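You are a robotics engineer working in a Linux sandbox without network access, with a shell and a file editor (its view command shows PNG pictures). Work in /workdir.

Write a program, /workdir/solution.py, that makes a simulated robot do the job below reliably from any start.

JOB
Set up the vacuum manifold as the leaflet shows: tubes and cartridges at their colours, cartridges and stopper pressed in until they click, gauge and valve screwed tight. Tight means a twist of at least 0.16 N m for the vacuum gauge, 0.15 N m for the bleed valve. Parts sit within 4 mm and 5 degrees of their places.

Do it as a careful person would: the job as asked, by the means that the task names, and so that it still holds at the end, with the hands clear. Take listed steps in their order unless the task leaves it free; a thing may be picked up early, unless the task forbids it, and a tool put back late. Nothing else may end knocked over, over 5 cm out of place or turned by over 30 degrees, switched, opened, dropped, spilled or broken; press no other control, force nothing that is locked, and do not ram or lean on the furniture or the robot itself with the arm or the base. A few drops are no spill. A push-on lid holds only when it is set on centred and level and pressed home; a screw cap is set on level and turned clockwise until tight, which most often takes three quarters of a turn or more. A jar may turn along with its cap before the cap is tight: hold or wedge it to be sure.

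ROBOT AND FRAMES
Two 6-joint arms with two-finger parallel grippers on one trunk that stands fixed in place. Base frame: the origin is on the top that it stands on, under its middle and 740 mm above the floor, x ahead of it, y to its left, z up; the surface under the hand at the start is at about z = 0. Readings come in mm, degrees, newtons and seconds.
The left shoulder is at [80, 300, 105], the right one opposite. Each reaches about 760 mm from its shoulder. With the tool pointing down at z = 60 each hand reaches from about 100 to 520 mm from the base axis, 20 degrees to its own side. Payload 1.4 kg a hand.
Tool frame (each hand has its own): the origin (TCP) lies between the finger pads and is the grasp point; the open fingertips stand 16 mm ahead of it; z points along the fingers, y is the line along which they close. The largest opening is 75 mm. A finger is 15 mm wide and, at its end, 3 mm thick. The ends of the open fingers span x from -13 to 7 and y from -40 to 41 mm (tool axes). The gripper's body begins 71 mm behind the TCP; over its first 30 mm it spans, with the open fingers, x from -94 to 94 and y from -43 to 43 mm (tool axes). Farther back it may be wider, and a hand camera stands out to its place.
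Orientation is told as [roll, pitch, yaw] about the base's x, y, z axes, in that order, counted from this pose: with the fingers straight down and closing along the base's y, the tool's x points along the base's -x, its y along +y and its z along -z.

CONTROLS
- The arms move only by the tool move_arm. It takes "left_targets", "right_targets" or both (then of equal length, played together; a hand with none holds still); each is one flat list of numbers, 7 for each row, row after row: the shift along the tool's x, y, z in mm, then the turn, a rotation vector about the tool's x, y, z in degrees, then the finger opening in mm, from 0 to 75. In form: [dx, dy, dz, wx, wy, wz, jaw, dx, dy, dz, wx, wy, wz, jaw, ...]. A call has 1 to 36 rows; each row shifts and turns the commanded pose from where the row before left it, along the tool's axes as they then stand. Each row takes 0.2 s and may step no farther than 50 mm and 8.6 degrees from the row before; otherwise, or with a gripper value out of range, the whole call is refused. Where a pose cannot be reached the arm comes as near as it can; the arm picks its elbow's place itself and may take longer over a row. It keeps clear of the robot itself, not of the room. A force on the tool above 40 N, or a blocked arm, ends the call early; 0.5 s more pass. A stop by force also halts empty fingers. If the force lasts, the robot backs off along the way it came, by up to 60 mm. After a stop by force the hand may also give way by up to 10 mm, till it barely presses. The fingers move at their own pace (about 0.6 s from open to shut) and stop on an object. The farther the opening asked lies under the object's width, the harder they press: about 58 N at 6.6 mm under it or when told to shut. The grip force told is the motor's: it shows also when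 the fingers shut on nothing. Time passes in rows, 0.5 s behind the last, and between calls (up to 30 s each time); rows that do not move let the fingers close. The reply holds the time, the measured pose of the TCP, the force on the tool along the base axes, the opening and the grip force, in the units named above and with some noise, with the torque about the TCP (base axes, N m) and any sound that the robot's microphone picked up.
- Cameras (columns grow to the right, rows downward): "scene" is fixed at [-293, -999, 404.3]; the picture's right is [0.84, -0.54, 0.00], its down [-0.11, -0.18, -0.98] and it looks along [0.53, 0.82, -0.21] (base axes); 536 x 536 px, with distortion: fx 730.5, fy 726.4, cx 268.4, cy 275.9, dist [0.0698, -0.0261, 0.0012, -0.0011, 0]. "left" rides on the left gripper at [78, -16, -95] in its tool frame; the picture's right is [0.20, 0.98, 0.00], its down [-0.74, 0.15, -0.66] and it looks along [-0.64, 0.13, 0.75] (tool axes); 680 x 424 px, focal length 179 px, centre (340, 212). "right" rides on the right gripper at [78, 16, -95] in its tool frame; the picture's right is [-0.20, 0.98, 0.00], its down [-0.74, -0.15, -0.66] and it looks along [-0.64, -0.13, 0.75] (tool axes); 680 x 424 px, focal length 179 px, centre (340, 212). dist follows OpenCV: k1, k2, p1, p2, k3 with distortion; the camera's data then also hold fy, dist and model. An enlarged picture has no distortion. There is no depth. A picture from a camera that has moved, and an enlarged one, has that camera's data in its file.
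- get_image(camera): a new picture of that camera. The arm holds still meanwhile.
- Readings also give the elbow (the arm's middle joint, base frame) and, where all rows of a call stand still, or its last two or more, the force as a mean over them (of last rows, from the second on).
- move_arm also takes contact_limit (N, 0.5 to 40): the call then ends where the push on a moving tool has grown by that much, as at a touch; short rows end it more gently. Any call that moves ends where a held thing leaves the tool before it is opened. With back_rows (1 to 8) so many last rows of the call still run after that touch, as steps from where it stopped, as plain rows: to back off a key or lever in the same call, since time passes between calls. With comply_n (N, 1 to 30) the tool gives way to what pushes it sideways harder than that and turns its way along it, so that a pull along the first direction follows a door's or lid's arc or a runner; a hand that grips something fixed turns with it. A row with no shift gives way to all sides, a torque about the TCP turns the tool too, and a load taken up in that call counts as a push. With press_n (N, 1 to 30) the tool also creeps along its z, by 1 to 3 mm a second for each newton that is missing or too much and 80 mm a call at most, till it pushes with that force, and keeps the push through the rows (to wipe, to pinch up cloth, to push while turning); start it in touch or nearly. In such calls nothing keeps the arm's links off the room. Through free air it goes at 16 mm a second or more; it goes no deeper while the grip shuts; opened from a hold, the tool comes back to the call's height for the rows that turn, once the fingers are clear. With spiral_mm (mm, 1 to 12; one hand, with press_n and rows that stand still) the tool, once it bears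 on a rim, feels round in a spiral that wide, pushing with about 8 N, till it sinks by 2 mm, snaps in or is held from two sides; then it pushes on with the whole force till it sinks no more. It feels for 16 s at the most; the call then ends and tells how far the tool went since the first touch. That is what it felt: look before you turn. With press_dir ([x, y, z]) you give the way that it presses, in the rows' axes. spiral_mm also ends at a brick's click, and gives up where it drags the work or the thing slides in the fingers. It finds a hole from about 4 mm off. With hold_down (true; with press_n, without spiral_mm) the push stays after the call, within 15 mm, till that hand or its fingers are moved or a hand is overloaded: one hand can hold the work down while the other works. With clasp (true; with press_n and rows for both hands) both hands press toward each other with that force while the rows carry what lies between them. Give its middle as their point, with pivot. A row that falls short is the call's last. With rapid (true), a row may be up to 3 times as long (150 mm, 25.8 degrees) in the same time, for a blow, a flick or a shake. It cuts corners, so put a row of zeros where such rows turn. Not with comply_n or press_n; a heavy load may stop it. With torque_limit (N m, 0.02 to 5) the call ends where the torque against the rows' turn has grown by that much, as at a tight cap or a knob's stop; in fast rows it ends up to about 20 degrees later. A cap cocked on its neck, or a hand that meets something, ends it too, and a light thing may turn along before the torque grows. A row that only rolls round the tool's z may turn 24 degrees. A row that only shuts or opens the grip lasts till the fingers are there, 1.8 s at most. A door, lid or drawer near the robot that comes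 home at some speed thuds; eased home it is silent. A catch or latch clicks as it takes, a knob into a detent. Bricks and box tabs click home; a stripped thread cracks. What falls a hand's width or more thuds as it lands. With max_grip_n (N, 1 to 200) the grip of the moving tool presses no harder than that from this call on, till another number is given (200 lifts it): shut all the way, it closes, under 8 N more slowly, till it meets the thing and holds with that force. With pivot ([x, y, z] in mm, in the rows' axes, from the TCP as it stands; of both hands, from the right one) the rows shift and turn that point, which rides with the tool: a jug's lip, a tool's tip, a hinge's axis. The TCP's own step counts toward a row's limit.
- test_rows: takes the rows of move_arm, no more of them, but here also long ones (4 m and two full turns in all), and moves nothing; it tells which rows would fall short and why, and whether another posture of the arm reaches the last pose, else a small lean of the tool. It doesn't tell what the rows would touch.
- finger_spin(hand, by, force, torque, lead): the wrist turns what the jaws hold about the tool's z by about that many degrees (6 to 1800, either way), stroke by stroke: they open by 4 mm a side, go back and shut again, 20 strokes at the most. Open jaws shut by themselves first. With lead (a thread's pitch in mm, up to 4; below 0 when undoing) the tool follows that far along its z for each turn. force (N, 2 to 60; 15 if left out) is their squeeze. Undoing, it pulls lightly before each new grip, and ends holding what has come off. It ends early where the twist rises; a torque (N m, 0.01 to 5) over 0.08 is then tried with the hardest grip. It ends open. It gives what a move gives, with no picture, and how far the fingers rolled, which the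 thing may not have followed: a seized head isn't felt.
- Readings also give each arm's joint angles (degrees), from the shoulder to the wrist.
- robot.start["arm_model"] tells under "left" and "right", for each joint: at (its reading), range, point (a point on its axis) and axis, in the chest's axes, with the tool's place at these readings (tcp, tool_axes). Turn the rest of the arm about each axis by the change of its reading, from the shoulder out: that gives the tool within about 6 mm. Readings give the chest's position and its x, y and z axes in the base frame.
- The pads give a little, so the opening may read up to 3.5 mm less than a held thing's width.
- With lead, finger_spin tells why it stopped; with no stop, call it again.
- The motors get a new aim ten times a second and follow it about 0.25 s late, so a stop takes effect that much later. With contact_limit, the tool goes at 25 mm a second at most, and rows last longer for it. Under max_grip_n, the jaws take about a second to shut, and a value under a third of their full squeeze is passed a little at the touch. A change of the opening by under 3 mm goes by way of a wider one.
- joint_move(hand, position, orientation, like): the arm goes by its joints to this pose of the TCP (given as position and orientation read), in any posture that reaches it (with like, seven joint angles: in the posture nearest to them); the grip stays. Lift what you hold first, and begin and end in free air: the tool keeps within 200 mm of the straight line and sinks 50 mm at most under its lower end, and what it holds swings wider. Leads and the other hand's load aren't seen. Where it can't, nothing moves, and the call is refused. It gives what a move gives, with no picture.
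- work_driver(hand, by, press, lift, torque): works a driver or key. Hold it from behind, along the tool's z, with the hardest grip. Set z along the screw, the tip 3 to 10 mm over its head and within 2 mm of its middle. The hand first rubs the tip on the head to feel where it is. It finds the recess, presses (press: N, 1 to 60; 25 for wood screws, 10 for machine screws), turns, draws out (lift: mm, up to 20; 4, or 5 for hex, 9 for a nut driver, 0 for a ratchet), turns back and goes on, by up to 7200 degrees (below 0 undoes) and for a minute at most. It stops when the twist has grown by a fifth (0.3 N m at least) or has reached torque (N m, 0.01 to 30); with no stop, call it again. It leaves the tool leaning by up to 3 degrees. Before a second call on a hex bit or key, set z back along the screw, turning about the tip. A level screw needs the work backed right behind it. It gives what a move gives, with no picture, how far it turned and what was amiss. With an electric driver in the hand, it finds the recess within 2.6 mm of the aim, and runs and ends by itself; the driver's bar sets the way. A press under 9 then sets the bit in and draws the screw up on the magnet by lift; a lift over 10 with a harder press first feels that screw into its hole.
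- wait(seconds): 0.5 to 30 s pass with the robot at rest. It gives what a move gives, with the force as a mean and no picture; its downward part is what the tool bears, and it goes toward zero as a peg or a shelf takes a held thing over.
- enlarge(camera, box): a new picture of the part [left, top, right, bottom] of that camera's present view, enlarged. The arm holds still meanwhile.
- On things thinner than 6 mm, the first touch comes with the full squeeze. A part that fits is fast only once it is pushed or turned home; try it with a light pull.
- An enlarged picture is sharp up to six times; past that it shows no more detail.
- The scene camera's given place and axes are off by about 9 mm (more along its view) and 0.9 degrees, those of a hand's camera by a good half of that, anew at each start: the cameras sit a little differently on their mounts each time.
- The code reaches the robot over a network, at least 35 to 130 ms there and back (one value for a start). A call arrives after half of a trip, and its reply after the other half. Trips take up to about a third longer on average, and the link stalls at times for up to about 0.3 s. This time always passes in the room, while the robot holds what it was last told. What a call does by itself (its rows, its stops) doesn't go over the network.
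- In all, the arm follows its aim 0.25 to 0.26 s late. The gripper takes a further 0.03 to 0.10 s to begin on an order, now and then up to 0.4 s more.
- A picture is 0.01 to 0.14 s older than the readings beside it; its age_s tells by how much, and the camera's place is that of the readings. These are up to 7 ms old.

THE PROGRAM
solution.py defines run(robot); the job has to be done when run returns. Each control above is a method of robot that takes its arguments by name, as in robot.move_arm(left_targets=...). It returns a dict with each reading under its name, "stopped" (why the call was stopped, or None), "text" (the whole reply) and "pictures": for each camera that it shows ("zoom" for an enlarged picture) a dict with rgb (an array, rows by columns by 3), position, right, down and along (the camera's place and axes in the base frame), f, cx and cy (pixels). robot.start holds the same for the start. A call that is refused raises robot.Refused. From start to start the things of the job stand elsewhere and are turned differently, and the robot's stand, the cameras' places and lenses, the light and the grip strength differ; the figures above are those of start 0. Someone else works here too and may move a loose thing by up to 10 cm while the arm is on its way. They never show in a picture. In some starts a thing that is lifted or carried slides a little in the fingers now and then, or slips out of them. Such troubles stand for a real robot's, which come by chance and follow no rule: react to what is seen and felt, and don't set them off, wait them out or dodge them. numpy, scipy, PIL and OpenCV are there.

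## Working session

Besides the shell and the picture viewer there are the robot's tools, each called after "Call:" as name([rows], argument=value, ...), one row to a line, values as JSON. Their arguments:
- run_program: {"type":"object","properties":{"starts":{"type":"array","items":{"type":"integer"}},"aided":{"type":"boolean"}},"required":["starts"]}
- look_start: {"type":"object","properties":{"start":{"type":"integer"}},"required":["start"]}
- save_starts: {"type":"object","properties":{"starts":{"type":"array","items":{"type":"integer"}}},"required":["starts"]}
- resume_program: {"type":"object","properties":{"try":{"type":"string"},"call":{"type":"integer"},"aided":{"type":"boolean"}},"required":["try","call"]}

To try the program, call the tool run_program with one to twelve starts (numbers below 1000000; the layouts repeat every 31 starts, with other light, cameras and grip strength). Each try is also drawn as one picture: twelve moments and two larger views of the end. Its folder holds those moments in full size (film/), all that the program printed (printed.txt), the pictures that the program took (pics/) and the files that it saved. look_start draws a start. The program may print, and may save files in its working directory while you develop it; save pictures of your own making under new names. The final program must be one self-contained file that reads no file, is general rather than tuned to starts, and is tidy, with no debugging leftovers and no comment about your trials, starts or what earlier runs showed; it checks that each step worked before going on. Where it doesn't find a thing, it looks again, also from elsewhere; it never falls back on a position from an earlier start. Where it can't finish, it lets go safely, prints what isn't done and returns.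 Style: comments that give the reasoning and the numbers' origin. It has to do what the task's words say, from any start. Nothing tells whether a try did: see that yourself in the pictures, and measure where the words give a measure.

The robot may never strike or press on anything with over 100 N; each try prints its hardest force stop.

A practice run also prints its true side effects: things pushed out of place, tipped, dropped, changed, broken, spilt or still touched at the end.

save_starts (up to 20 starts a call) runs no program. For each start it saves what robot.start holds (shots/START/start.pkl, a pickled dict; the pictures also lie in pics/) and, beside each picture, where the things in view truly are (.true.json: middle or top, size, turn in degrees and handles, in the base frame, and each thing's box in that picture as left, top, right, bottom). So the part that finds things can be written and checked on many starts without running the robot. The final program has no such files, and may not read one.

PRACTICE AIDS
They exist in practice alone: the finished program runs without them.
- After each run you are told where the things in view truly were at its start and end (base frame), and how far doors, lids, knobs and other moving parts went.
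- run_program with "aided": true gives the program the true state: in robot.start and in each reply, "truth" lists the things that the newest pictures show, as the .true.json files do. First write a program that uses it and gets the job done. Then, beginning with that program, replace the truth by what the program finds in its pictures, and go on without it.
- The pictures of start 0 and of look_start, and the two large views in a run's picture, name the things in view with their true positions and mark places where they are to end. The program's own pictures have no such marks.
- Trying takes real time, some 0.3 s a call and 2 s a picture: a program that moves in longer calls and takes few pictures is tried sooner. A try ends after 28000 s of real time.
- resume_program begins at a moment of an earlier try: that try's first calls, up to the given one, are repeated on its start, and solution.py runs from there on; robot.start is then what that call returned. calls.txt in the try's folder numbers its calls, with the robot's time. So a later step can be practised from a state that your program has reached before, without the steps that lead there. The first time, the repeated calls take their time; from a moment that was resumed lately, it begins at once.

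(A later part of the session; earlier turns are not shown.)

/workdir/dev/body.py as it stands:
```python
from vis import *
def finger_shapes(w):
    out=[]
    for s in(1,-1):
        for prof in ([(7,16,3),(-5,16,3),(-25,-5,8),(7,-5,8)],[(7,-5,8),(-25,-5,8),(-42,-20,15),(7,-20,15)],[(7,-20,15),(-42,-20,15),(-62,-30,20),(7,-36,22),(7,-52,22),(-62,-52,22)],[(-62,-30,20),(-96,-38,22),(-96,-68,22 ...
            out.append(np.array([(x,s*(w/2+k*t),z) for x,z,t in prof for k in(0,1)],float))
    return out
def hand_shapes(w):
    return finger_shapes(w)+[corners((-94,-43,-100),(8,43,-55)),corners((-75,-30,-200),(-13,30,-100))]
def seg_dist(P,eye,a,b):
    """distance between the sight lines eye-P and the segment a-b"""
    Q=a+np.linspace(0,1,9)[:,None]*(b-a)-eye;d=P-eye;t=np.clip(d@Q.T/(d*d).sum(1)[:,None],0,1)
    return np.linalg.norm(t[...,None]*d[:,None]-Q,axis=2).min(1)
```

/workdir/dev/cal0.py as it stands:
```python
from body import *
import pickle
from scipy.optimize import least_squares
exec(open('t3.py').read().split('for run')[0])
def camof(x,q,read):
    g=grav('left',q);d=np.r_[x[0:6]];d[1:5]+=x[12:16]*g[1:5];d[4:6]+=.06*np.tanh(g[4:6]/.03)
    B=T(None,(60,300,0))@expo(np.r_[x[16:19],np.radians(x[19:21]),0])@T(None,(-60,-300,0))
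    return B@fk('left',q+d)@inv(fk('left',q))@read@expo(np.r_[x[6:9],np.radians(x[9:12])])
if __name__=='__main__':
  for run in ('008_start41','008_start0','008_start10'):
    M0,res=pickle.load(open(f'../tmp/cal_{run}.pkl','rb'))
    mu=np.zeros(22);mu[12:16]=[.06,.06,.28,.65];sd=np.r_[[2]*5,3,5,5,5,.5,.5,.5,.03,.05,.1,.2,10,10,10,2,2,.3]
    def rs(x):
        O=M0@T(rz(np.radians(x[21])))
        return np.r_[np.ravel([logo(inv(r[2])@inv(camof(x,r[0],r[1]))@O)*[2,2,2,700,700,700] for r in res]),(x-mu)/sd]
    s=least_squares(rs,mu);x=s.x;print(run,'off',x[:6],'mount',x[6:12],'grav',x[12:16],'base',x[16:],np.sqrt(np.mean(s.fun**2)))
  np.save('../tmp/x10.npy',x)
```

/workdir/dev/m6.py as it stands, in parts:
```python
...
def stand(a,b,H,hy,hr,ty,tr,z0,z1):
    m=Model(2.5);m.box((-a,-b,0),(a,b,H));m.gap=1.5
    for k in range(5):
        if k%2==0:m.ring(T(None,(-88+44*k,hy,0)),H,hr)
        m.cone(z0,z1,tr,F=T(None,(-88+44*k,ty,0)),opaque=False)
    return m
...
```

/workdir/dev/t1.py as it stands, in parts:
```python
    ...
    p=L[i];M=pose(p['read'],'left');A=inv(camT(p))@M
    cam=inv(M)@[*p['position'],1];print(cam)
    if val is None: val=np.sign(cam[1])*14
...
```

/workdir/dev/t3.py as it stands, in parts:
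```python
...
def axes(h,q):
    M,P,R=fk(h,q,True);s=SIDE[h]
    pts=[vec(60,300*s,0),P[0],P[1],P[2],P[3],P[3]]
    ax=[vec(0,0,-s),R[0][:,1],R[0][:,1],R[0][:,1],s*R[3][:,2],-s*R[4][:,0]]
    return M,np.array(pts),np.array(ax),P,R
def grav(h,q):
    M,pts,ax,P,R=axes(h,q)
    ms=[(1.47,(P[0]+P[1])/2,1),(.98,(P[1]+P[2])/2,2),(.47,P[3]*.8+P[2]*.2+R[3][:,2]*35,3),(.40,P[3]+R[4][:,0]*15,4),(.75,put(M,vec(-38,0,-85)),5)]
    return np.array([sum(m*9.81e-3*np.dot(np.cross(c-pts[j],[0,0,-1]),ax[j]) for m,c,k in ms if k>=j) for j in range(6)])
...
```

View /workdir/tmp/b.png

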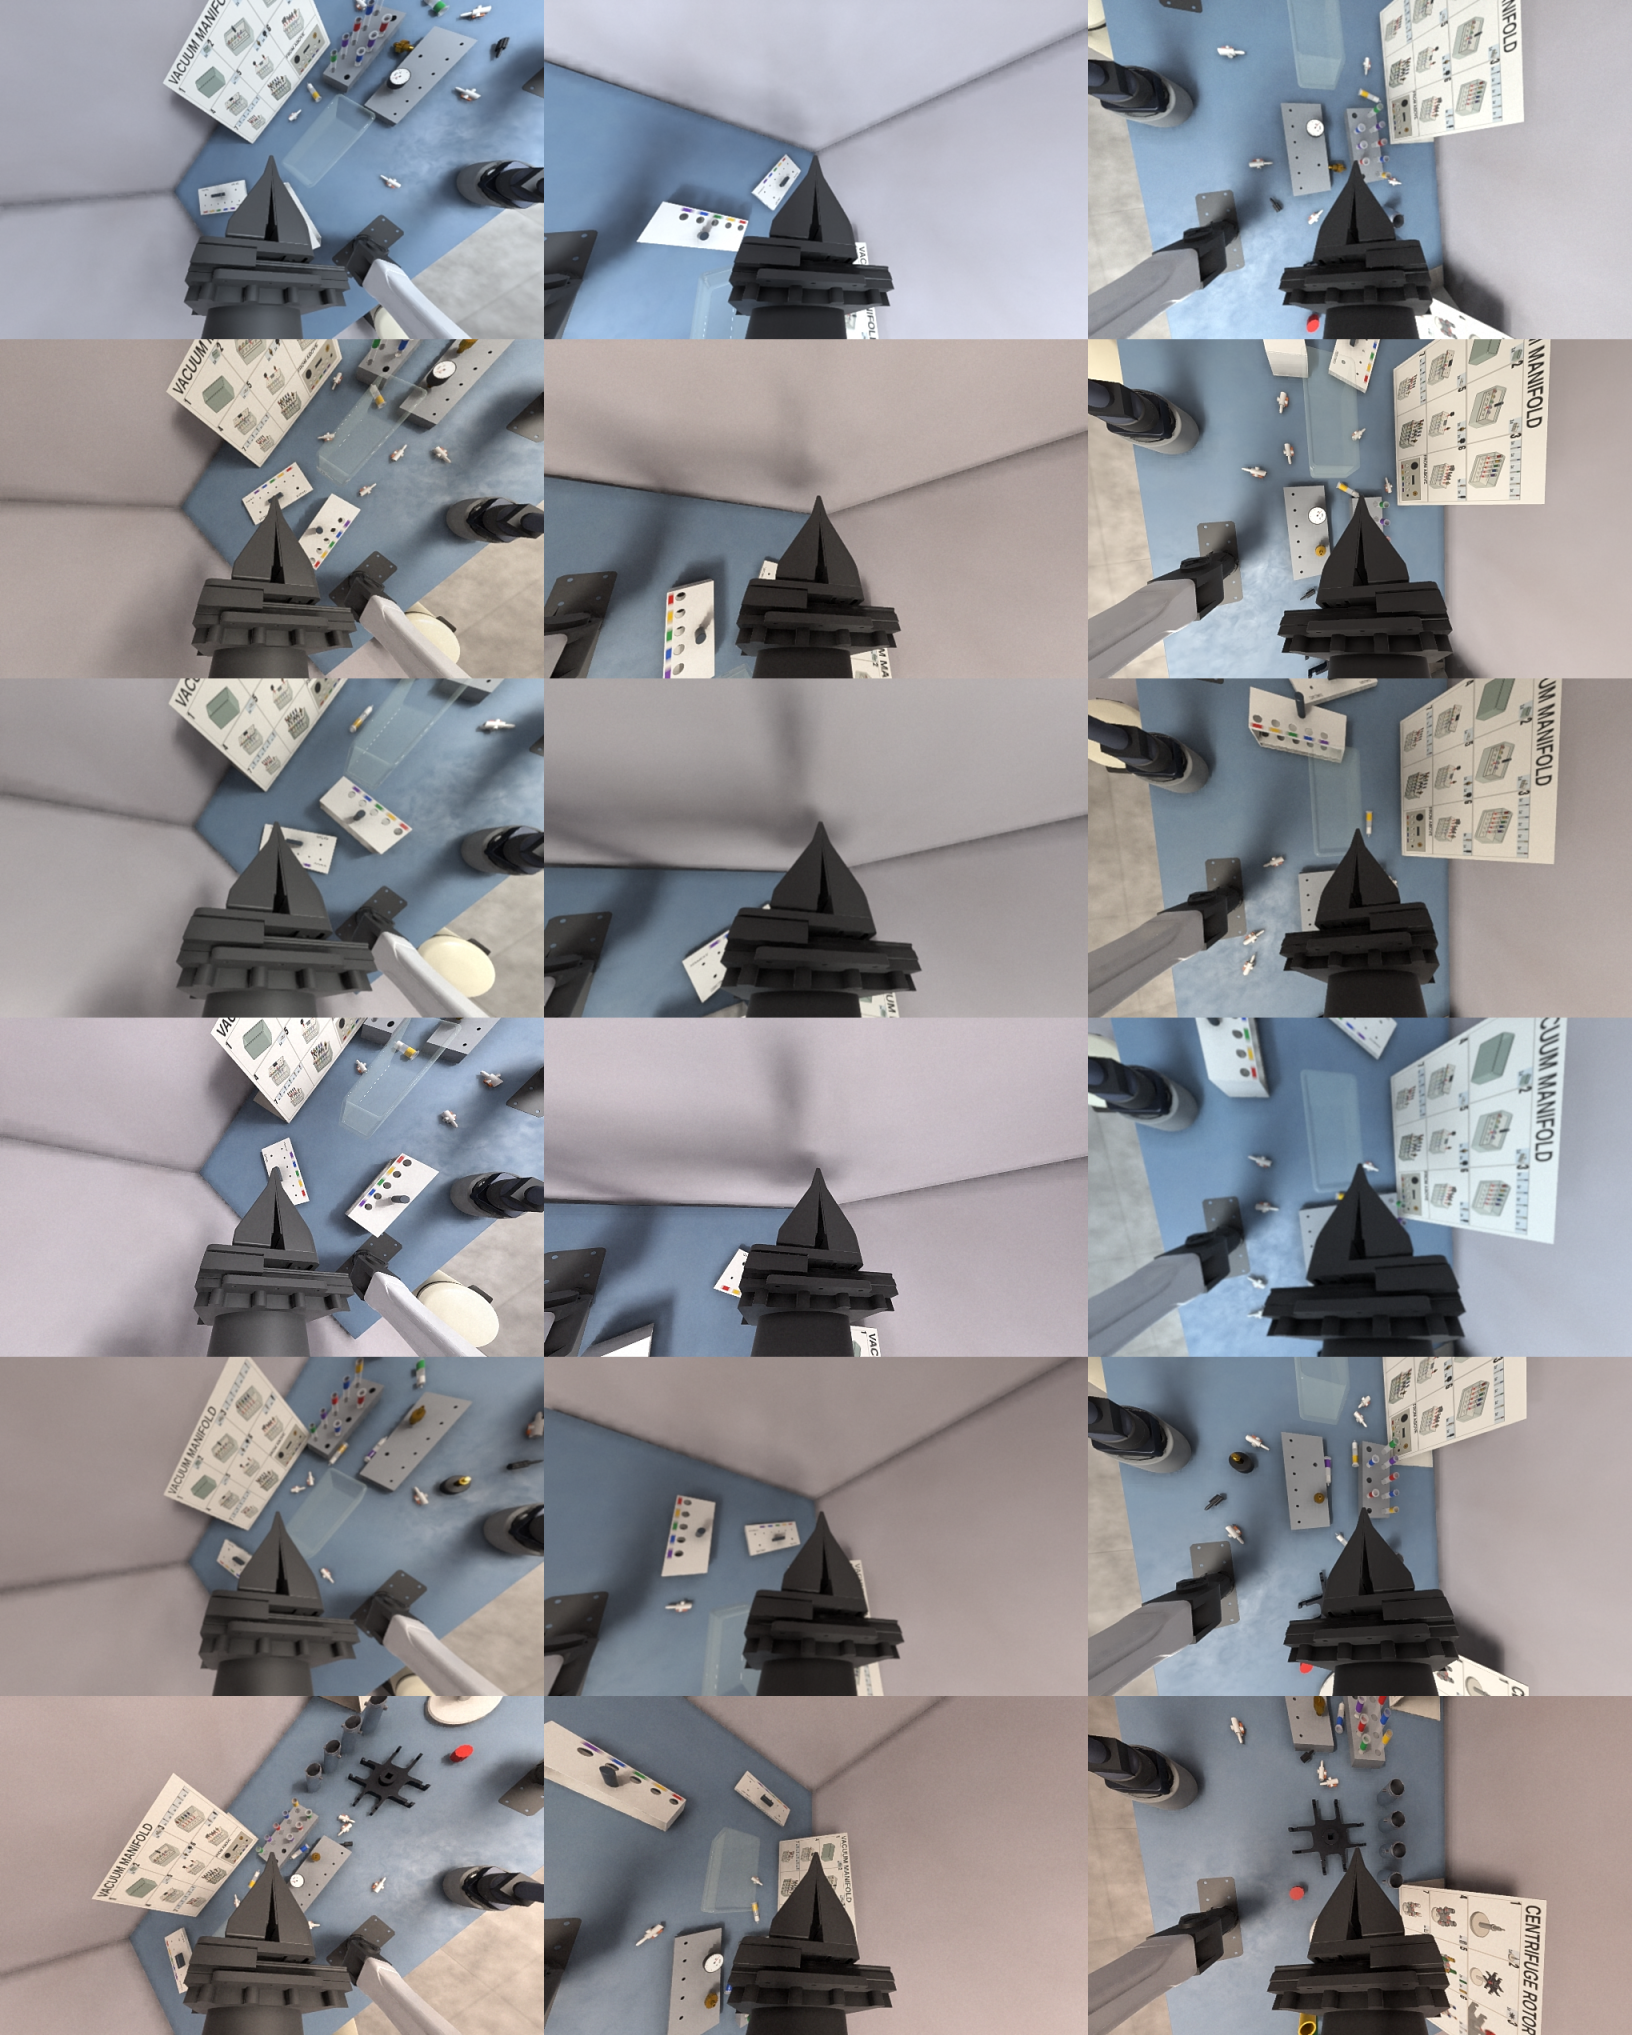

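```bash
mkdir -p /workdir/src; cd /workdir/src
cat > a_geo.py <<'E'
"""Sets up the vacuum manifold: rack, tubes, lid, gauge, valve, stopcocks, stopper, cartridges.

Everything is found with the two hand cameras, by fitting outlines of the parts to the pictures.
The large parts double as landmarks from which the errors of the arms' readings are estimated.
Lengths are mm, angles degrees, poses 4x4 matrices in the base frame.
"""
import heapq
import itertools
import math

import cv2
import numpy as np
from scipy import ndimage
from scipy.spatial import ConvexHull
from scipy.spatial.transform import Rotation

cv2.setNumThreads(1)

# ---------------------------------------------------------------------------------------------
# Geometry. Most helpers also take stacks of poses.

X, Y, Z = np.eye(3)
EYE = np.eye(4)
norm = np.linalg.norm


def vec(*values):
    return np.array(values, float)


def unit(v):
    return v / np.maximum(norm(v, axis=-1, keepdims=True), 1e-12)


def frame(rotation, position):
    pose = np.zeros(np.broadcast_shapes(np.shape(rotation)[:-2], np.shape(position)[:-1]) + (4, 4))
    pose[..., :3, :3], pose[..., :3, 3], pose[..., 3, 3] = rotation, position, 1
    return pose


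def slide(*offset):
    """Translation, by a vector or by three numbers."""
    return frame(np.eye(3), offset[0] if len(offset) == 1 else offset)


def turn(axis, angle, centre=None):
    """Rotation about a unit axis through the origin or the given centre."""
    k, a = np.cross(np.eye(3), axis), np.radians(angle)[..., None, None]
    pose = frame(np.eye(3) + np.sin(a) * k + (1 - np.cos(a)) * (k @ k), np.zeros(3))
    return pose if centre is None else slide(centre) @ pose @ slide(-centre)


def inv(pose):
    back = np.swapaxes(pose[..., :3, :3], -1, -2)
    return frame(back, -(back @ pose[..., :3, 3:])[..., 0])


def put(pose, points):
    """One point or a list of points, carried by a pose."""
    points = np.asarray(points, float)
    if points.ndim == 1:
        return pose[..., :3, :3] @ points + pose[..., :3, 3]
    return points @ np.swapaxes(pose[..., :3, :3], -1, -2) + pose[..., None, :3, 3]


def exp6(x):
    """Pose from a shift and a rotation vector (radians)."""
    return frame(Rotation.from_rotvec(np.array(x, float)[..., 3:]).as_matrix(), x[..., :3])


def log6(pose):
    return np.concatenate([pose[..., :3, 3], Rotation.from_matrix(pose[..., :3, :3]).as_rotvec()], -1)


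def adjoint(pose):
    """Carries small motions (shift, rotation) from the pose's own frame to the outer one."""
    out, r = np.zeros(pose.shape[:-2] + (6, 6)), pose[..., :3, :3]
    out[..., :3, :3] = out[..., 3:, 3:] = r
    out[..., :3, 3:] = np.cross(pose[..., :3, 3:], r, axis=-2)
    return out


def sigmas(*values):
    """Three lengths and three angles as a vector in mm and radians."""
    return np.r_[values[:3], np.radians(values[3:])]


def angle_between(a, b):
    return np.degrees(np.arccos(np.clip((unit(a) * unit(b)).sum(-1), -1, 1)))


def wrap(angle):
    return (angle + 180) % 360 - 180


def heading(v):
    return math.degrees(math.atan2(v[1], v[0]))


def upright(x, y, z, yaw):
    return slide(x, y, z) @ turn(Z, yaw)


def levelled(pose, z):
    """The upright pose at height z that is nearest to the given one."""
    return upright(pose[0, 3], pose[1, 3], z, heading(pose[:3, 0]))


def align(a, b):
    """The smallest rotation that takes direction a to direction b."""
    return turn(unit(np.cross(a, b)), angle_between(a, b))


def between(a, b, count):
    """Poses on the straight way from a (left out) to b."""
    t = np.arange(1, count + 1)[:, None] / count
    spin = Rotation.from_rotvec(t * log6(inv(a) @ b)[3:]).as_matrix()
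    return frame(a[:3, :3] @ spin, a[:3, 3] + t * (b[:3, 3] - a[:3, 3]))


def distance(a, b):
    """How far apart two poses are: mm, degrees."""
    x = log6(inv(a) @ b)
    return norm(x[..., :3], axis=-1), np.degrees(norm(x[..., 3:], axis=-1))


def corners(lo, hi):
    return np.array(list(itertools.product(*zip(lo, hi))), float)


def hull(points):
    """Outward planes (normal, offset) of the convex hull."""
    return np.unique(ConvexHull(points).equations.round(5), axis=0)


def hidden(points, eye, solids, shrink=0.25):
    """Which points have one of the convex solids between them and the eye."""
    out = np.zeros(len(points), bool)
    for planes in solids:
        a = points @ planes[:, :3].T + planes[:, 3] + shrink
        b = (eye - points) @ planes[:, :3].T
        t = -a / np.where(abs(b) < 1e-9, 1e-9, b)
        out |= np.maximum(np.where(b < 0, t, 0).max(1), 0) < np.minimum(np.where(b >= 0, t, 1).min(1), 1)
    return out


# ---------------------------------------------------------------------------------------------
# Arm kinematics. Link lengths and joint ranges are those of the robot's arm_model.
# side is +1 for the left arm and -1 for the right, which is its mirror image.

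JOINT_LOW = vec(-148, -88, 2, -88, 2, -118)
JOINT_HIGH = vec(173, 118, 175, 88, 178, 118)
UPPER_ARM, FOREARM, FOREARM_RISE, WRIST = 264.0, 245.0, 60.0, 74.0
FLANGE_TO_TOOL = slide(166.3, 0, -43.96) @ turn(Y, 90)
TOOL_DOWN = turn(Y, 180)


def arm_base(side):
    return vec(60, 300 * side, 105)


def joint_axes(side):
    """Each joint's axis in the frame of the link that it moves."""
    return [-side * Z, Y, Y, Y, side * Z, -side * X]


def links(side, q):
    """Frames of the six links, each with its origin on its joint, and of the tool."""
    offsets = [arm_base(side), (20, 0, 0), (0, 0, UPPER_ARM), (FOREARM, 0, FOREARM_RISE), (WRIST, 0, 0), (0, 0, 0)]
    angles = np.moveaxis(q - vec(0, 0, 90, 0, 90, 0), -1, 0)
    frames = [EYE]
    for offset, axis, angle in zip(offsets, joint_axes(side), angles):
        frames.append(frames[-1] @ slide(offset) @ turn(axis, angle))
    return frames[1:] + [frames[-1] @ FLANGE_TO_TOOL]


def forward(side, q):
    return links(side, q)[6]


def inverse(side, pose):
    """Joint angles (elbow up) for a tool pose; NaN beyond the arm's length."""
    flange = pose @ inv(FLANGE_TO_TOOL)
    w = flange[..., :3, 3] - arm_base(side)
    swing = np.arctan2(w[..., 1], w[..., 0])
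    r = turn(Z, -np.degrees(swing)) @ flange
    pitch = np.arctan2(-r[..., 2, 0], r[..., 0, 0])
    pitch = np.where(pitch < -2, pitch + 2 * np.pi, pitch)
    out = np.hypot(w[..., 0], w[..., 1]) - 20 - WRIST * np.cos(pitch)
    up = w[..., 2] + WRIST * np.sin(pitch)
    length = math.hypot(FOREARM, FOREARM_RISE)
    cosine = (out ** 2 + up ** 2 - UPPER_ARM ** 2 - length ** 2) / (2 * UPPER_ARM * length)
    bend = np.arccos(np.where(abs(cosine) <= 1, cosine, np.nan))
    shoulder = np.arctan2(out, up) - np.arctan2(length * np.sin(bend), UPPER_ARM + length * np.cos(bend))
    elbow = bend + math.atan2(FOREARM_RISE, FOREARM)
    return np.degrees(np.stack([-side * swing, shoulder, elbow, pitch - shoulder - elbow + np.pi / 2,
                                side * np.arcsin(np.clip(r[..., 1, 0], -1, 1)) + np.pi / 2,
                                -side * np.arctan2(-r[..., 1, 2], r[..., 1, 1])], -1))


def margin(q):
    """Degrees to the nearest joint limit. The elbow also keeps off its stretched position (13.8)."""
    low = np.maximum(JOINT_LOW, vec(-148, -88, 22, -88, 12, -118))
    high = np.minimum(JOINT_HIGH, vec(173, 118, 175, 88, 168, 118))
    return np.nan_to_num(np.minimum(q - low, high - q).min(-1), nan=-99)


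def nominal_camera(side):
    """Pose of the hand's camera in the tool frame, from the robot's description."""
    u, _, v = np.linalg.svd(np.array([[0.203 * side, 0.9792, 0], [-0.7384, 0.153 * side, -0.6568],
                                      [-0.6432, 0.1332 * side, 0.7541]]).T)
    return frame(u @ v, (78.3, -16.3 * side, -94.7))
E
cat > b_vision.py <<'E'
# ---------------------------------------------------------------------------------------------
# Pictures and the fitting of outlines

COLOURS = ("red", "yellow", "green", "blue", "purple")  # from left to right in the leaflet

# Hue, its tolerance and the least saturation of each paint. The table has the blue bands' hue
# at less than half their saturation.
PAINTS = {"red": (0, 11, 0.45), "orange": (22, 9, 0.45), "yellow": (42, 13, 0.5), "green": (137, 30, 0.35),
          "blue": (219, 14, 0.6), "purple": (272, 24, 0.35)}


class Shot:
    """A picture, white-balanced, with its camera and the layers that are derived from it."""

    def __init__(self, picture, gains):
        self.rgb, self.gains, self.f = picture["rgb"], gains, picture["f"]
        self.centre = vec(picture["cx"], picture["cy"]) - 0.5
        self.size = vec(*self.rgb.shape[1::-1])
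        u, _, v = np.linalg.svd(np.array([picture["right"], picture["down"], picture["along"]]).T)
        self.read = frame(u @ v, picture["position"])
        self.cam = self.read
        self.screens = []  # convex solids, in the camera's frame, that hide what lies behind them
        self.cache = {}

    def pixels(self, local):
        return self.centre + self.f * local[..., :2] / np.maximum(local[..., 2:], 1)

    def project(self, points):
        return self.pixels(put(inv(self.cam), points))

    def inside(self, uv, border=0):
        return (uv >= border).all(-1) & (uv < self.size - 1 - border).all(-1)

    def sees(self, points, border=0):
        local = put(inv(self.cam), points)
        return (local[:, 2] > 20) & self.inside(self.pixels(local), border) & ~hidden(
            local, np.zeros(3), self.screens, -1.0)

    def on_plane(self, uv, z):
        """Where the sight lines through the pixels meet the height z."""
        flat = (np.asarray(uv, float) - self.centre) / self.f
        rays = np.concatenate([flat, np.ones_like(flat[..., :1])], -1) @ self.cam[:3, :3].T
        return self.cam[:3, 3] + rays * (z - self.cam[2, 3]) / np.minimum(rays[..., 2:], -1e-3)

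    def sample(self, layer, uv):
        ij = np.clip(np.rint(uv), 0, self.size - 1).astype(int)
        return layer[ij[..., 1], ij[..., 0]]

    def cached(self, key, make):
        if key not in self.cache:
            self.cache[key] = make()
        return self.cache[key]

    @property
    def image(self):
        return self.cached("image", lambda: cv2.GaussianBlur(self.rgb * self.gains.astype("f"), (0, 0), 0.7))

    @property
    def hsv(self):
        return self.cached("hsv", lambda: cv2.cvtColor(self.image + 4, cv2.COLOR_RGB2HSV))

    @property
    def shade(self):
        """Brightness relative to the table nearby, which takes out exposure and broad shadows."""
        def make():
            grey = self.image.mean(2) + 4
            table = self.mask("table")[::8, ::8].astype("f")
            total = cv2.GaussianBlur(table * grey[::8, ::8], (0, 0), 5) + 0.02 * np.median(grey)
            return grey / cv2.resize(total / (cv2.GaussianBlur(table, (0, 0), 5) + 0.02), grey.shape[::-1])
        return self.cached("shade", make)

    def mask(self, paint):
        def make():
            hue, saturation = self.hsv[..., 0], self.hsv[..., 1]
            if paint in PAINTS:
                middle, width, least = PAINTS[paint]
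                return (abs(wrap(hue - middle)) < width) & (saturation > least) & (self.hsv[..., 2] > 40)
            if paint == "table":
                return (abs(hue - 210) < 22) & (saturation > 0.13) & (saturation < 0.58) & (self.hsv[..., 2] > 45)
            if paint == "white":
                return (saturation < 0.17) & (self.shade > 1.12)
            return (saturation < 0.36) & (self.shade < 0.62)
        return self.cached(paint, make)

    def layer(self, name):
        """What edges are sought in. For ribbed parts it is a matte, in which the ribs vanish."""
        def make():
            if name == "brass":
                red, blue = self.image[..., 0], self.image[..., 2]
                matte = 300 * np.clip((red - blue) / (red + blue + 12) + 0.05, 0, 0.4)
            else:
                matte = 300 * np.clip(self.shade - 0.5, 0, 0.4)
            return np.repeat(matte[..., None], 3, 2).astype("f")
        return self.image if name == "rgb" else self.cached(name, make)

    def edge_maps(self, name, step, faint=0.06):
        """Edge evidence (0..1) in eight directions, at every step-th pixel."""
        def make():
            small = cv2.resize(cv2.GaussianBlur(self.layer(name), (0, 0), 0.4 * step), None,
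                               fx=1 / step, fy=1 / step, interpolation=cv2.INTER_AREA)
            gx, gy = (cv2.Sobel(np.log(small + 25), -1, a, 1 - a, scale=0.25) for a in (1, 0))
            xx, yy, xy = (gx * gx).mean(2), (gy * gy).mean(2), (gx * gy).mean(2)
            energy = xx + yy + 1e-12
            strength, maps = energy / (energy + faint ** 2), []
            for a in np.arange(8) * np.pi / 4:
                m = strength * np.maximum(((xx - yy) * math.cos(a) + 2 * xy * math.sin(a)) / energy, 0) ** 2
                maps.append(0.5 * cv2.dilate(m, np.ones((3, 3), "u1")) + 0.5 * cv2.GaussianBlur(m, (0, 0), 0.8))
            return np.array(maps)
        return self.cached((name, step, faint), make)

    def blobs(self, paint, least):
        """Centres and areas of the patches of a paint."""
        _, _, stats, centres = cv2.connectedComponentsWithStats(self.mask(paint).astype("u1"))
        keep = 1 + np.flatnonzero(stats[1:, 4] >= least)
        return centres[keep], stats[keep, 4]


class Model:
    """A thing's shape, built from boxes and cones: edges to fit, paints to check, room that it takes."""

    def __init__(self, gap, layer="rgb", faint=2.0):
        self.gap, self.layer, self.faint = gap, layer, faint
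        self.points, self.tangents, self.cones = [], [], []
        self.pieces, self.solids = [], []  # corners of each convex piece; planes of the opaque ones
        self.bulk = []  # (frame, half sizes, corner radius) of each piece, for clearances
        self.paints = []  # (points, paint)

    def line(self, a, b, trim=0.8):
        a, b = vec(*a), vec(*b)
        length = norm(b - a)
        trim = min(trim, length / 4)
        steps = np.linspace(trim, length - trim, max(2, int(length / self.gap)))
        self.points.append(a + steps[:, None] * unit(b - a))
        self.tangents.append(np.tile(unit(b - a), (len(steps), 1)))

    def rectangle(self, x, y, z, length, width, trim=2.0):
        ends = [(x + a * length / 2, y + b * width / 2, z) for a, b in ((-1, -1), (1, -1), (1, 1), (-1, 1))]
        for a, b in zip(ends, ends[1:] + ends[:1]):
            self.line(a, b, trim)

    def ring(self, place, z, radius):
        a = np.linspace(0, 2 * np.pi, max(10, int(6.3 * radius / self.gap)), endpoint=False)
        self.points.append(put(place, np.c_[radius * np.cos(a), radius * np.sin(a), 0 * a + z]))
        self.tangents.append(np.c_[-np.sin(a), np.cos(a), 0 * a] @ place[:3, :3].T)

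    def piece(self, points, opaque):
        self.pieces.append(points)
        if opaque:
            self.solids.append(hull(points))

    def box(self, lo, hi, edges=True, opaque=True):
        lo, hi, ends = vec(*lo), vec(*hi), corners(lo, hi)
        self.piece(ends, opaque)
        self.bulk.append((slide((lo + hi) / 2), (hi - lo) / 2, 0.0))
        for i, k in itertools.product(range(8), (1, 2, 4)):
            if edges and not i & k and norm(ends[i] - ends[i | k]) > 5:
                self.line(ends[i], ends[i | k], 2)

    def cone(self, z0, z1, r0, r1=None, rims=(1, 1), place=EYE, opaque=True, paint=None):
        r1 = r0 if r1 is None else r1
        self.cones.append((place, z0, z1, r0, r1))
        a = np.arange(12) * np.pi / 6
        self.piece(put(place, np.vstack([np.c_[r * np.cos(a), r * np.sin(a), 0 * a + z]
                                         for r, z in ((r0, z0), (r1, z1))])), opaque)
        radius = max(r0, r1)
        self.bulk.append((place @ slide(0, 0, (z0 + z1) / 2), vec(radius, radius, (z1 - z0) / 2), radius))
        for drawn, z, r in zip(rims, (z0, z1), (r0, r1)):
            if drawn:
                self.ring(place, z, r)
        if paint:
            spots = [(x * r0 * 0.6, y * r0 * 0.6, z) for x, y in ((0, 0), (1, 0), (-1, 0), (0, 1), (0, -1))
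                     for z in np.linspace(z0, z1, 6)[1:-1]]
            self.paints.append((put(place, spots), paint))

    def edges(self, eye):
        """The edge points seen from the eye and their directions, with the cones' silhouettes."""
        points, tangents = list(self.points), list(self.tangents)
        for place, z0, z1, r0, r1 in self.cones:
            e, slope = put(inv(place), eye), (r1 - r0) / (z1 - z0)
            cosine = (r0 + slope * (e[2] - z0)) / math.hypot(e[0], e[1])
            if abs(cosine) < 1:
                count = max(2, int((z1 - z0) / self.gap))
                z = z0 + (z1 - z0) * (np.arange(count) + 0.5) / count
                for a in math.atan2(e[1], e[0]) + vec(1, -1) * math.acos(cosine):
                    out = vec(math.cos(a), math.sin(a), 0)
                    points.append(put(place, np.outer(r0 + slope * (z - z0), out) + np.outer(z, Z)))
                    tangents.append(np.tile(place[:3, :3] @ unit(slope * out + Z), (count, 1)))
        points, tangents = np.vstack(points), np.vstack(tangents)
        seen = ~hidden(points, eye, self.solids)
        return points[seen], tangents[seen]


def outline(model, shot, pose):
    """The model's visible edge points: in its own frame, in pixels, and their normals in the picture."""
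    local = inv(shot.cam) @ pose
    points, tangents = model.edges(inv(local)[:3, 3])
    ahead = put(local, points)
    uv = shot.pixels(ahead)
    along = shot.pixels(ahead + 0.1 * tangents @ local[:3, :3].T) - uv
    keep = (ahead[:, 2] > 20) & shot.inside(uv, 3) & (norm(along, axis=1) * ahead[:, 2] > 0.02 * shot.f)
    keep[keep] = ~hidden(ahead[keep], np.zeros(3), shot.screens, -1.0)
    along = unit(along[keep])
    return points[keep], uv[keep], np.c_[along[:, 1], -along[:, 0]]


def snap(image, uv, normals, reach):
    """For each point, the offset along its normal of the best edge within reach px, and its strength."""
    step = 0.5 if reach < 5 else 1.0
    offsets, across = np.arange(-reach - 2, reach + 2.01, step), np.c_[-normals[:, 1], normals[:, 0]]
    profile = 0
    for side in (-1.5, 0, 1.5):
        at = ((uv + side * across)[:, None] + offsets[:, None] * normals[:, None]).astype("f")
        profile = profile + cv2.remap(image, at[..., 0], at[..., 1], cv2.INTER_LINEAR,
                                      borderMode=cv2.BORDER_REPLICATE) / 3
    k = int(1 / step)
    slope, offsets = norm(profile[:, 2 * k:] - profile[:, :-2 * k], axis=2) / 3.46, offsets[k:-k]
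    peak = (slope[:, 1:-1] >= slope[:, 2:]) & (slope[:, 1:-1] > slope[:, :-2])
    score = np.where(peak, np.sqrt(slope[:, 1:-1]) * np.exp(-(offsets[1:-1] / reach) ** 2), 0)
    best, rows = score.argmax(1) + 1, np.arange(len(uv))
    a, b, c = slope[rows, best - 1], slope[rows, best], slope[rows, best + 1]
    fine = np.clip(0.5 * (a - c) / np.minimum(a - 2 * b + c, -1e-6), -0.5, 0.5)
    return offsets[best] + step * fine, np.where(score.max(1) > 0, b, 0)


def shifted(model, shot, pose, reach, step=2):
    """(score, pose) after the shift across the picture, within reach px, that best meets the edges."""
    points, uv, normals = outline(model, shot, pose)
    if len(points) < 10:
        return 0.0, pose
    k = int(reach / step) + 1
    maps = np.pad(shot.edge_maps(model.layer, step), ((0, 0), (k + 1, k + 1), (k + 1, k + 1)))
    directions = np.rint(np.arctan2(normals[:, 1], normals[:, 0]) * 8 / np.pi).astype(int) % 8
    total = np.zeros((2 * k + 1, 2 * k + 1), "f")
    for d, (u, v) in zip(directions, np.rint((uv + 0.5) / step - 0.5).astype(int) + 1):
        total += maps[d, v:v + 2 * k + 1, u:u + 2 * k + 1]
    v, u = np.unravel_index(total.argmax(), total.shape)
    depth = np.median(put(inv(shot.cam) @ pose, points)[:, 2])
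    return total.max() / len(points), slide(shot.cam[:3, :3] @ vec(u - k, v - k, 0) * step * depth / shot.f) @ pose


class Fit:
    """A fitted pose, the share of its edge points that meet an edge, their number, and its information."""

    def __init__(self, pose, good=0.0, count=0, information=None):
        self.pose, self.good, self.count, self.information = pose, good, count, information


def refine(model, shots, pose, prior, spread, axes=None, reaches=(8, 6, 4, 3, 2, 2)):
    """Robust least-squares fit of the outline to the pictures.

    The pose is drawn toward prior, with the given spread along and about the frame axes.
    """
    carry = adjoint(inv(prior if axes is None else axes) @ prior) / spread[:, None]
    stiffness = carry.T @ carry
    for reach in reaches:
        rows, gaps, strengths = [], [], []
        for shot in shots:
            points, uv, normals = outline(model, shot, pose)
            if len(points):
                gap, strength = snap(shot.layer(model.layer), uv, normals, reach)
                local = inv(shot.cam) @ pose
                p = put(local, points)
                pull = (np.c_[normals, -(normals * p[:, :2]).sum(1) / p[:, 2]] * shot.f / p[:, 2:]) @ local[:3, :3]
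                rows.append(np.c_[pull, np.cross(points, pull)])
                gaps.append(gap)
                strengths.append(strength)
        if sum(map(len, gaps)) < 10:
            return Fit(pose)
        rows, gaps, strengths = np.vstack(rows), np.concatenate(gaps), np.concatenate(strengths)
        trust = strengths ** 2 / (strengths ** 2 + 4 * model.faint ** 2) / max(1, 0.15 * reach ** 2)
        x, away = np.zeros(6), log6(inv(prior) @ pose)
        for scale in reach * vec(1, 0.6, 0.35, 0.25):
            weighted = rows.T * trust / (1 + ((gaps - rows @ x) / scale) ** 2) ** 2
            information = weighted @ rows + stiffness
            x = np.linalg.solve(information, weighted @ gaps - stiffness @ away)
        pose = pose @ exp6(x)
    met = (abs(gaps - rows @ x) < 1) & (strengths > model.faint)
    return Fit(pose, met.mean(), len(met), information)


def paint_score(model, shot, poses):
    """For each pose, how well the visible spots of the model show their paints (0..1)."""
    scores, weights = [], []
    for points, paint in model.paints:
        world = put(poses, points)
        seen = shot.sees(world.reshape(-1, 3)).reshape(world.shape[:-1])
        scores.append((shot.sample(shot.mask(paint), shot.project(world)) & seen).mean(-1))
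        weights.append(seen.mean(-1))
    return np.sum(scores, 0) / np.maximum(np.sum(weights, 0), 0.5 * len(weights))
E
cat > c_parts.py <<'E'
# ---------------------------------------------------------------------------------------------
# The things of the job. All sizes were measured on the parts, from enlarged pictures.
# Large things have their origin under their middle, x along their length and the labels at -y.
# Slim parts have it at the tip that goes in first, with z up their axis.

PORTS = vec(-85, -51, -17, 17, 51, 85)  # x of the lid's ports; the rack's holes lie under the first five
PORT_Y = -19.0
TANK_TOP, TANK_FLOOR = 124.0, 6.0
LID_LIP, LID_TOP = 6.0, 18.0
RACK_TOP, RACK_FLOOR = 61.5, 2.5
BLOCK_TOP, STAND_TOP, STAND_FLOOR = 24.0, 36.0, 4.0
STAND_HOLES = vec(-88, -44, 0, 44, 88)
GAUGE_HOLE, VALVE_HOLE = (-76, 24), (76, 24)


def rack_model():
    m = Model(2.5)
    m.box((-100, -41, RACK_TOP - 2.5), (100, 41, RACK_TOP))
    m.box((-97, -41, 16), (97, 41, 18.5), edges=False)
    for lo, hi in ((-100, -97), (97, 100)):
        m.box((lo, -41, 0), (hi, 41, RACK_TOP - 2.5), edges=False)
    for x, y in itertools.product((-100, 100), (-41, 41)):
        m.line((x, y, 0), (x, y, RACK_TOP), 3)
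    m.cone(RACK_TOP, 104.4, 8.65, rims=(1, 1), place=slide(0, 14, 0))
    m.marks = [((x, -34.25, RACK_TOP), colour) for x, colour in zip(PORTS, COLOURS)]
    for x in PORTS[:5]:
        m.ring(slide(x, PORT_Y, 0), RACK_TOP, 8.6)
        m.rectangle(x, -34.25, RACK_TOP, 21.3, 8.4)
    m.bulk = [(slide(0, 0, RACK_TOP / 2), vec(100, 41, RACK_TOP / 2), 0.0), m.bulk[-1]]
    return m


def lid_model():
    m = Model(3.0)
    m.box((-114, -54, LID_LIP), (114, 54, LID_TOP))
    m.box((-25.3, 8.5, LID_TOP), (25.3, 21.5, 43), edges=False)
    m.gap = 1.6
    for x, y, radius in [(x, PORT_Y, 3.3) for x in PORTS] + [GAUGE_HOLE + (5.25,), VALVE_HOLE + (4.2,)]:
        m.ring(slide(x, y, 0), LID_TOP, radius)
    m.gap = 2.2
    m.marks = [((x, -45.1, LID_TOP), colour) for x, colour in zip(PORTS, COLOURS)]
    for x in PORTS[:5]:
        m.rectangle(x, -45.1, LID_TOP, 21.5, 9.3)
    return m


def tank_model():
    """Of the clear tank only the outer edges of its rim and foot show, and those faintly."""
    m = Model(3.0, faint=0.5)
    for z in (0, TANK_TOP):
        m.rectangle(0, 0, z, 220, 100, trim=10)
    for s in (1, -1):
        m.box((-110, s * 47 - 3, 0), (110, s * 47 + 3, TANK_TOP), edges=False, opaque=False)
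        m.box((s * 107 - 3, -50, 0), (s * 107 + 3, 50, TANK_TOP), edges=False, opaque=False)
    return m


def block_model():
    """The flat block in which gauge and valve come."""
    m = Model(3.0)
    m.box((-118, -48, 0), (118, 48, BLOCK_TOP))
    m.gap = 1.2
    m.marks = [((x, -28, BLOCK_TOP), "black") for x in range(-100, 101, 40)]
    for (x, y, z), _ in m.marks:
        m.ring(slide(x, y, 0), z, 3.5)
    m.holes = [(-45, 24.3), (45, 24.3)]
    return m


def stand_model():
    """The stand with the tubes in its back row and cartridges in its front row."""
    m = Model(3.0)
    m.box((-108, -44, 0), (108, 44, STAND_TOP))
    m.gap = 1.8
    for x, y in itertools.product(STAND_HOLES, (-24, 24)):
        m.ring(slide(x, y, 0), STAND_TOP, 8.3)
    m.marks = [((x, 24, 88), None) for x in STAND_HOLES]  # the tubes' bands, in any order
    return m


def slim(m, length, rests, seeds):
    """rests: the ways in which the part lies, as (tip height, tilt, roll).

    seeds: (paint, z) of the patches by which it is first spotted.
    """
    m.length, m.seeds = length, seeds
    m.rests = [slide(0, 0, z) @ turn(Y, tilt) @ turn(Z, roll) for z, tilt, roll in rests]
    return m


def tube_model(colour):
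    m = Model(1.2)
    m.cone(1, 8, 4, 7.9, rims=(0, 0), opaque=False)
    m.cone(8, 74, 7.9, rims=(0, 0), opaque=False)
    m.cone(74, 94, 8.0, paint=colour)
    m.cone(94, 100, 7.9, rims=(0, 1), opaque=False)
    return slim(m, 100, [(8, 90, 0)], [(colour, 84)])


def cartridge_model(colour):
    m = Model(1.0)
    m.cone(0, 1.5, 1.5, 2.1, rims=(1, 0))
    m.cone(1.5, 8, 2.1, rims=(0, 0))
    m.cone(8, 11, 4.8, 7.75, rims=(1, 0))
    m.cone(11, 28, 7.75, rims=(0, 0), paint="white")
    m.cone(28, 48, 7.75, rims=(0, 0))
    m.cone(48, 70, 7.85, paint=colour)
    m.cone(70, 74, 7.75, rims=(0, 0))
    m.cone(74, 76, 10.4, rims=(1, 1))
    return slim(m, 76, [(7.3, 87.6, 0)], [(colour, 59)])


def stopcock_model():
    """The lever is on the -y end of the cross barrel."""
    m = Model(0.9)
    m.cone(0, 4.7, 1.7, 3.2, rims=(1, 0))
    m.cone(4.7, 19, 3.2, rims=(0, 1), paint="white")
    m.cone(19, 48, 6.52, rims=(1, 0), paint="white")
    m.cone(48, 49, 6.52, 5.5, rims=(0, 1))
    m.cone(-11, 11, 4.5, place=slide(0, 0, 30) @ turn(X, -90))
    m.box((-1.3, -11, 22.5), (1.3, -7.2, 42), edges=False)
    m.paints.append((np.array([(0, -9.3, z) for z in (23.5, 36, 37.5, 39, 40.5)]), "orange"))
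    return slim(m, 49, [(6.5, 90, roll) for roll in (-10, 10, 170, 190)], [("white", 30)])


def stopper_model():
    m = Model(0.9, layer="dark")
    m.cone(0, 4.7, 1.7, 3.2, rims=(1, 0))
    m.cone(4.7, 19, 3.2, rims=(0, 0), paint="black")
    m.cone(19, 42, 7.7, paint="black")
    return slim(m, 42, [(7.7, 90, 0)], [("black", 28)])


def valve_model():
    m = Model(1.0, layer="brass")
    m.cone(0, 1.8, 3.0, 3.9, rims=(1, 0))
    m.cone(1.8, 10, 3.9, rims=(0, 0))
    m.cone(10, 25, 7.0, rims=(1, 0), paint="yellow")
    m.cone(25, 42, 12.9, paint="yellow")
    m.cone(42, 61.5, 4.3, rims=(0, 1), paint="yellow")
    return slim(m, 61.5, [(12.9, 90, 0)], [("yellow", 32)])


def gauge_model():
    m = Model(1.2)
    m.cone(0, 1.8, 4.0, 4.95, rims=(1, 0))
    m.cone(1.8, 10, 4.95, rims=(0, 0))
    m.cone(10, 30, 7.6, rims=(0, 0))
    m.cone(30, 32, 19, 21, rims=(1, 1))
    m.cone(32, 52, 21, rims=(0, 1))
    m.cone(52, 54, 21, 19, rims=(0, 1))
    return slim(m, 54, [(21, 90, 0), (54, 180, 0)], [("black", 42)])


def finger_model(side):
    """Outline of the fully open fingers, in the frame of the nominal camera."""
    m, back = Model(0.8), inv(nominal_camera(side))
    for s in (1, -1):
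        inner = [(5, 0, 16.5), (-4, 0, 16.5)], [(-8.5, 0, 13), (-19.4, 0, 0), (-26.7, 0, -11), (-34.8, 0, -22)]
        outer = [(7, 2.5, 12), (6.8, 6.55, -10)], [(7.6, 8.3, -17), (8.1, 17.4, -40)]
        tip = [(6.3, 0.2, 15.5), (6.3, 2.2, 15.5)]
        for chain in (*inner, *outer, tip):
            m.gap = 0.25 if chain is tip else 0.8
            ends = put(back, [(x, s * (37.5 + y), z) for x, y, z in chain])
            for a, b in zip(ends, ends[1:]):
                m.line(a, b, 0.3)
    return m


# A finger is a wedge: at each z it reaches from x = 7 back to the given x, with the given thickness.
FINGER = [(16, -5, 2.7), (-5, -24, 6), (-14, -32, 7.5), (-22, -42, 11), (-30, -62, 15), (-38, -96, 19), (-56, -96, 22)]
PALM = (-96, -43, -100), (8, 43, -55)


def hand_pieces(opening):
    """Corners of the convex pieces that the gripper is made of, in the tool frame."""
    pieces = [np.array([(x, s * (opening / 2 + y), z) for z, back, thick in FINGER[a:b]
                        for x in (7, back) for y in (0, thick)], float)
              for s in (1, -1) for a, b in ((0, 3), (2, 5), (4, 7))]
    return pieces + [corners(*PALM), corners((-75, -30, -200), (-13, 30, -100))]
E
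cat > d_calib.py <<'E'
# ---------------------------------------------------------------------------------------------
# Calibration. The readings come from the motors, so the cameras truly lie up to a centimetre and
# some degrees off. The error is modelled per arm as: an offset of each joint, a give of each
# joint under the arm's weight, a shift and tilt of the base and a shift and turn of the camera.

JOINT_OFFSETS, GIVE, BASE, MOUNT, ARM_TERMS = slice(0, 6), slice(6, 10), slice(10, 15), slice(15, 21), 21
# Expected values and spreads; the gives (degrees per N m, joints 2 to 5) were measured on the arm.
ARM_MEAN = np.r_[np.zeros(6), 0.05, 0.05, 0.26, 0.53, np.zeros(11)]
ARM_SPREAD = np.r_[1.5, 1.5, 1.5, 1.5, 1.5, 2.5, 0.03, 0.03, 0.06, 0.1, 6, 6, 5, np.radians([0.8, 0.8]),
                   sigmas(5, 5, 6, 0.5, 0.5, 0.5)]
# Mass (kg) of each link from the upper arm on, and its middle in the link's frame.
MASSES = [(1.47, (0, 0, 132)), (0.98, (122, 0, 30)), (0.47, (59, 0, 35)), (0.40, (15, 0, 0)), (0.75, (81, 0, -6))]
ARM_NOISE = sigmas(0.3, 0.3, 0.3, 0.05, 0.05, 0.05)  # what this model leaves unexplained at the camera


def weight_torques(side, frames):
    """Torque (N m) of the arm's weight about each joint."""
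    torques = np.zeros(frames[0].shape[:-2] + (6,))
    for j, axis in enumerate(joint_axes(side)):
        for k, (mass, middle) in enumerate(MASSES, 1):
            if k >= j:
                lever = put(frames[k], middle) - frames[j][..., :3, 3]
                torques[..., j] += mass * 9.81e-3 * (np.cross(lever, -Z) * (frames[j][..., :3, :3] @ axis)).sum(-1)
    return torques


def correction(side, terms, q, slopes=False):
    """The motion that takes the hand from where it is read to where it is.

    With slopes, also its derivatives by the first 15 terms, as small motions in the base frame.
    """
    frames = links(side, q)
    torques = weight_torques(side, frames)
    offsets = terms[JOINT_OFFSETS] + np.r_[0, terms[GIVE], 0] * torques
    offsets[..., 4:] += 0.06 * np.tanh(torques[..., 4:] / 0.03)  # backlash of the two small motors
    foot = slide(arm_base(side) * (1, 1, 0))
    base = foot @ exp6(np.r_[terms[BASE], 0]) @ inv(foot)
    true = [base @ f for f in links(side, q + offsets)]
    motion = true[6] @ inv(frames[6])
    if not slopes:
        return motion
    joints = np.stack([adjoint(f)[..., 3:] @ np.radians(a) for f, a in zip(true, joint_axes(side))], -1)
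    standing = np.broadcast_to(adjoint(foot)[:, :5], joints.shape[:-1] + (5,))
    return motion, np.concatenate([joints, joints[..., 1:5] * torques[..., None, 1:5], standing], -1)


class Calibration:
    """Least-squares estimate of both arms' errors and of where the landmarks stand."""

    def __init__(self):
        self.terms = {1: ARM_MEAN.copy(), -1: ARM_MEAN.copy()}
        self.places, self.heights, self.sightings = [], [], []

    def camera(self, side, q, read):
        terms = self.terms[side]
        return correction(side, terms, q) @ read @ exp6(terms[MOUNT])

    def landmark(self, pose, z):
        """Registers a thing that stands upright at about the height z; returns its number."""
        self.places.append(levelled(pose, z))
        self.heights.append(z)
        return len(self.places) - 1

    def add(self, shot, number, fit):
        seen = inv(shot.cam) @ fit.pose
        spread = adjoint(inv(seen)) * ARM_NOISE
        weight = np.linalg.inv(np.linalg.cholesky(np.linalg.inv(fit.information) + spread @ spread.T))
        self.sightings.append((shot.side, shot.q, shot.read, number, seen, weight))

    def solve(self, rounds=3):
        """Returns each sighting's remaining error in standard deviations. Large ones count less."""
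        sides, qs, reads, numbers, seen, weights = map(np.array, zip(*self.sightings))
        count = 2 * ARM_TERMS + 4 * len(self.places)
        errors = np.zeros(len(sides))
        for step in range(rounds):
            places = np.array(self.places)[numbers]
            rows, gaps = np.zeros((len(sides), 6, count)), np.zeros((len(sides), 6))
            for first, side in ((0, 1), (ARM_TERMS, -1)):
                mine = np.flatnonzero(sides == side)
                if len(mine):
                    motion, slopes = correction(side, self.terms[side], qs[mine], slopes=True)
                    camera = motion @ reads[mine] @ exp6(self.terms[side][MOUNT])
                    gaps[mine] = log6(inv(camera @ seen[mine]) @ places[mine])
                    rows[mine, :, first:first + ARM_TERMS] = adjoint(inv(places[mine])) @ np.concatenate(
                        [slopes, adjoint(camera)], -1)
            for k, axis in enumerate((0, 1, 2, 5)):
                rows[np.arange(len(sides)), axis, 2 * ARM_TERMS + 4 * numbers + k] = -1
            rows, gaps = (weights @ rows).reshape(-1, count), (weights @ gaps[..., None]).ravel()
            # A landmark is free on the table; its height is known to about half a millimetre.
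            spread = np.r_[ARM_SPREAD, ARM_SPREAD, np.tile((100, 100, 0.5, 1), len(self.places))]
            away = np.concatenate([self.terms[1] - ARM_MEAN, self.terms[-1] - ARM_MEAN]
                                  + [(0, 0, p[2, 3] - z, 0) for p, z in zip(self.places, self.heights)])
            for _ in range(3):
                trusted = rows.T * np.repeat(1 / (1 + (errors / 5) ** 2), 6)
                x = np.linalg.solve(trusted @ rows + np.diag(spread ** -2), trusted @ gaps - away / spread ** 2)
                errors = norm((gaps - rows @ x).reshape(-1, 6), axis=1)
            self.terms[1] += x[:ARM_TERMS]
            self.terms[-1] += x[ARM_TERMS:2 * ARM_TERMS]
            for i, (dx, dy, dz, spin) in enumerate(x[2 * ARM_TERMS:].reshape(-1, 4)):
                self.places[i] = self.places[i] @ upright(dx, dy, dz, math.degrees(spin))
        return errors
E
cd /workdir; cat > dev/build.py <<'E'
import glob,sys,re
final='final' in sys.argv
out=[]
for f in sorted(glob.glob('/workdir/src/[a-z]_*.py')):
    if final and f.endswith('_dev.py'):continue
    t=open(f).read()
    if final:t=''.join(l for l in t.splitlines(True) if '#dbg' not in l)
    out.append(t.strip('\n')+'\n')
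s='\n\n'.join(out)
open('/workdir/dev/sol.py','w').write(s)
if final or 'run' in sys.argv:open('/workdir/solution.py','w').write(s)
E
python3 dev/build.py; cd dev; python3 - <<'E'
import sol,kin,numpy as np
q=np.array([25.1,15.5,61.6,70.8,103.9,20.7])
for h,s in(('left',1),('right',-1)):
    print(abs(sol.forward(s,q)-kin.fk(h,q)).max(),sol.inverse(s,np.array([kin.fk(h,q)]*2))-q)
import cal0
print(cal0.grav('left',q),sol.weight_torques(1,sol.links(1,q)))
E
```

```text
5.684341886080802e-14 [[ 0. -0.  0. -0.  0.  0.]
 [ 0. -0.  0. -0.  0.  0.]]
5.684341886080802e-14 [[ 0. -0.  0. -0.  0.  0.]
 [ 0. -0.  0. -0.  0.  0.]]
[ 0.    8.01  5.7   1.03 -0.12  0.  ] [ 0.    8.    5.69  1.03 -0.12  0.  ]
```

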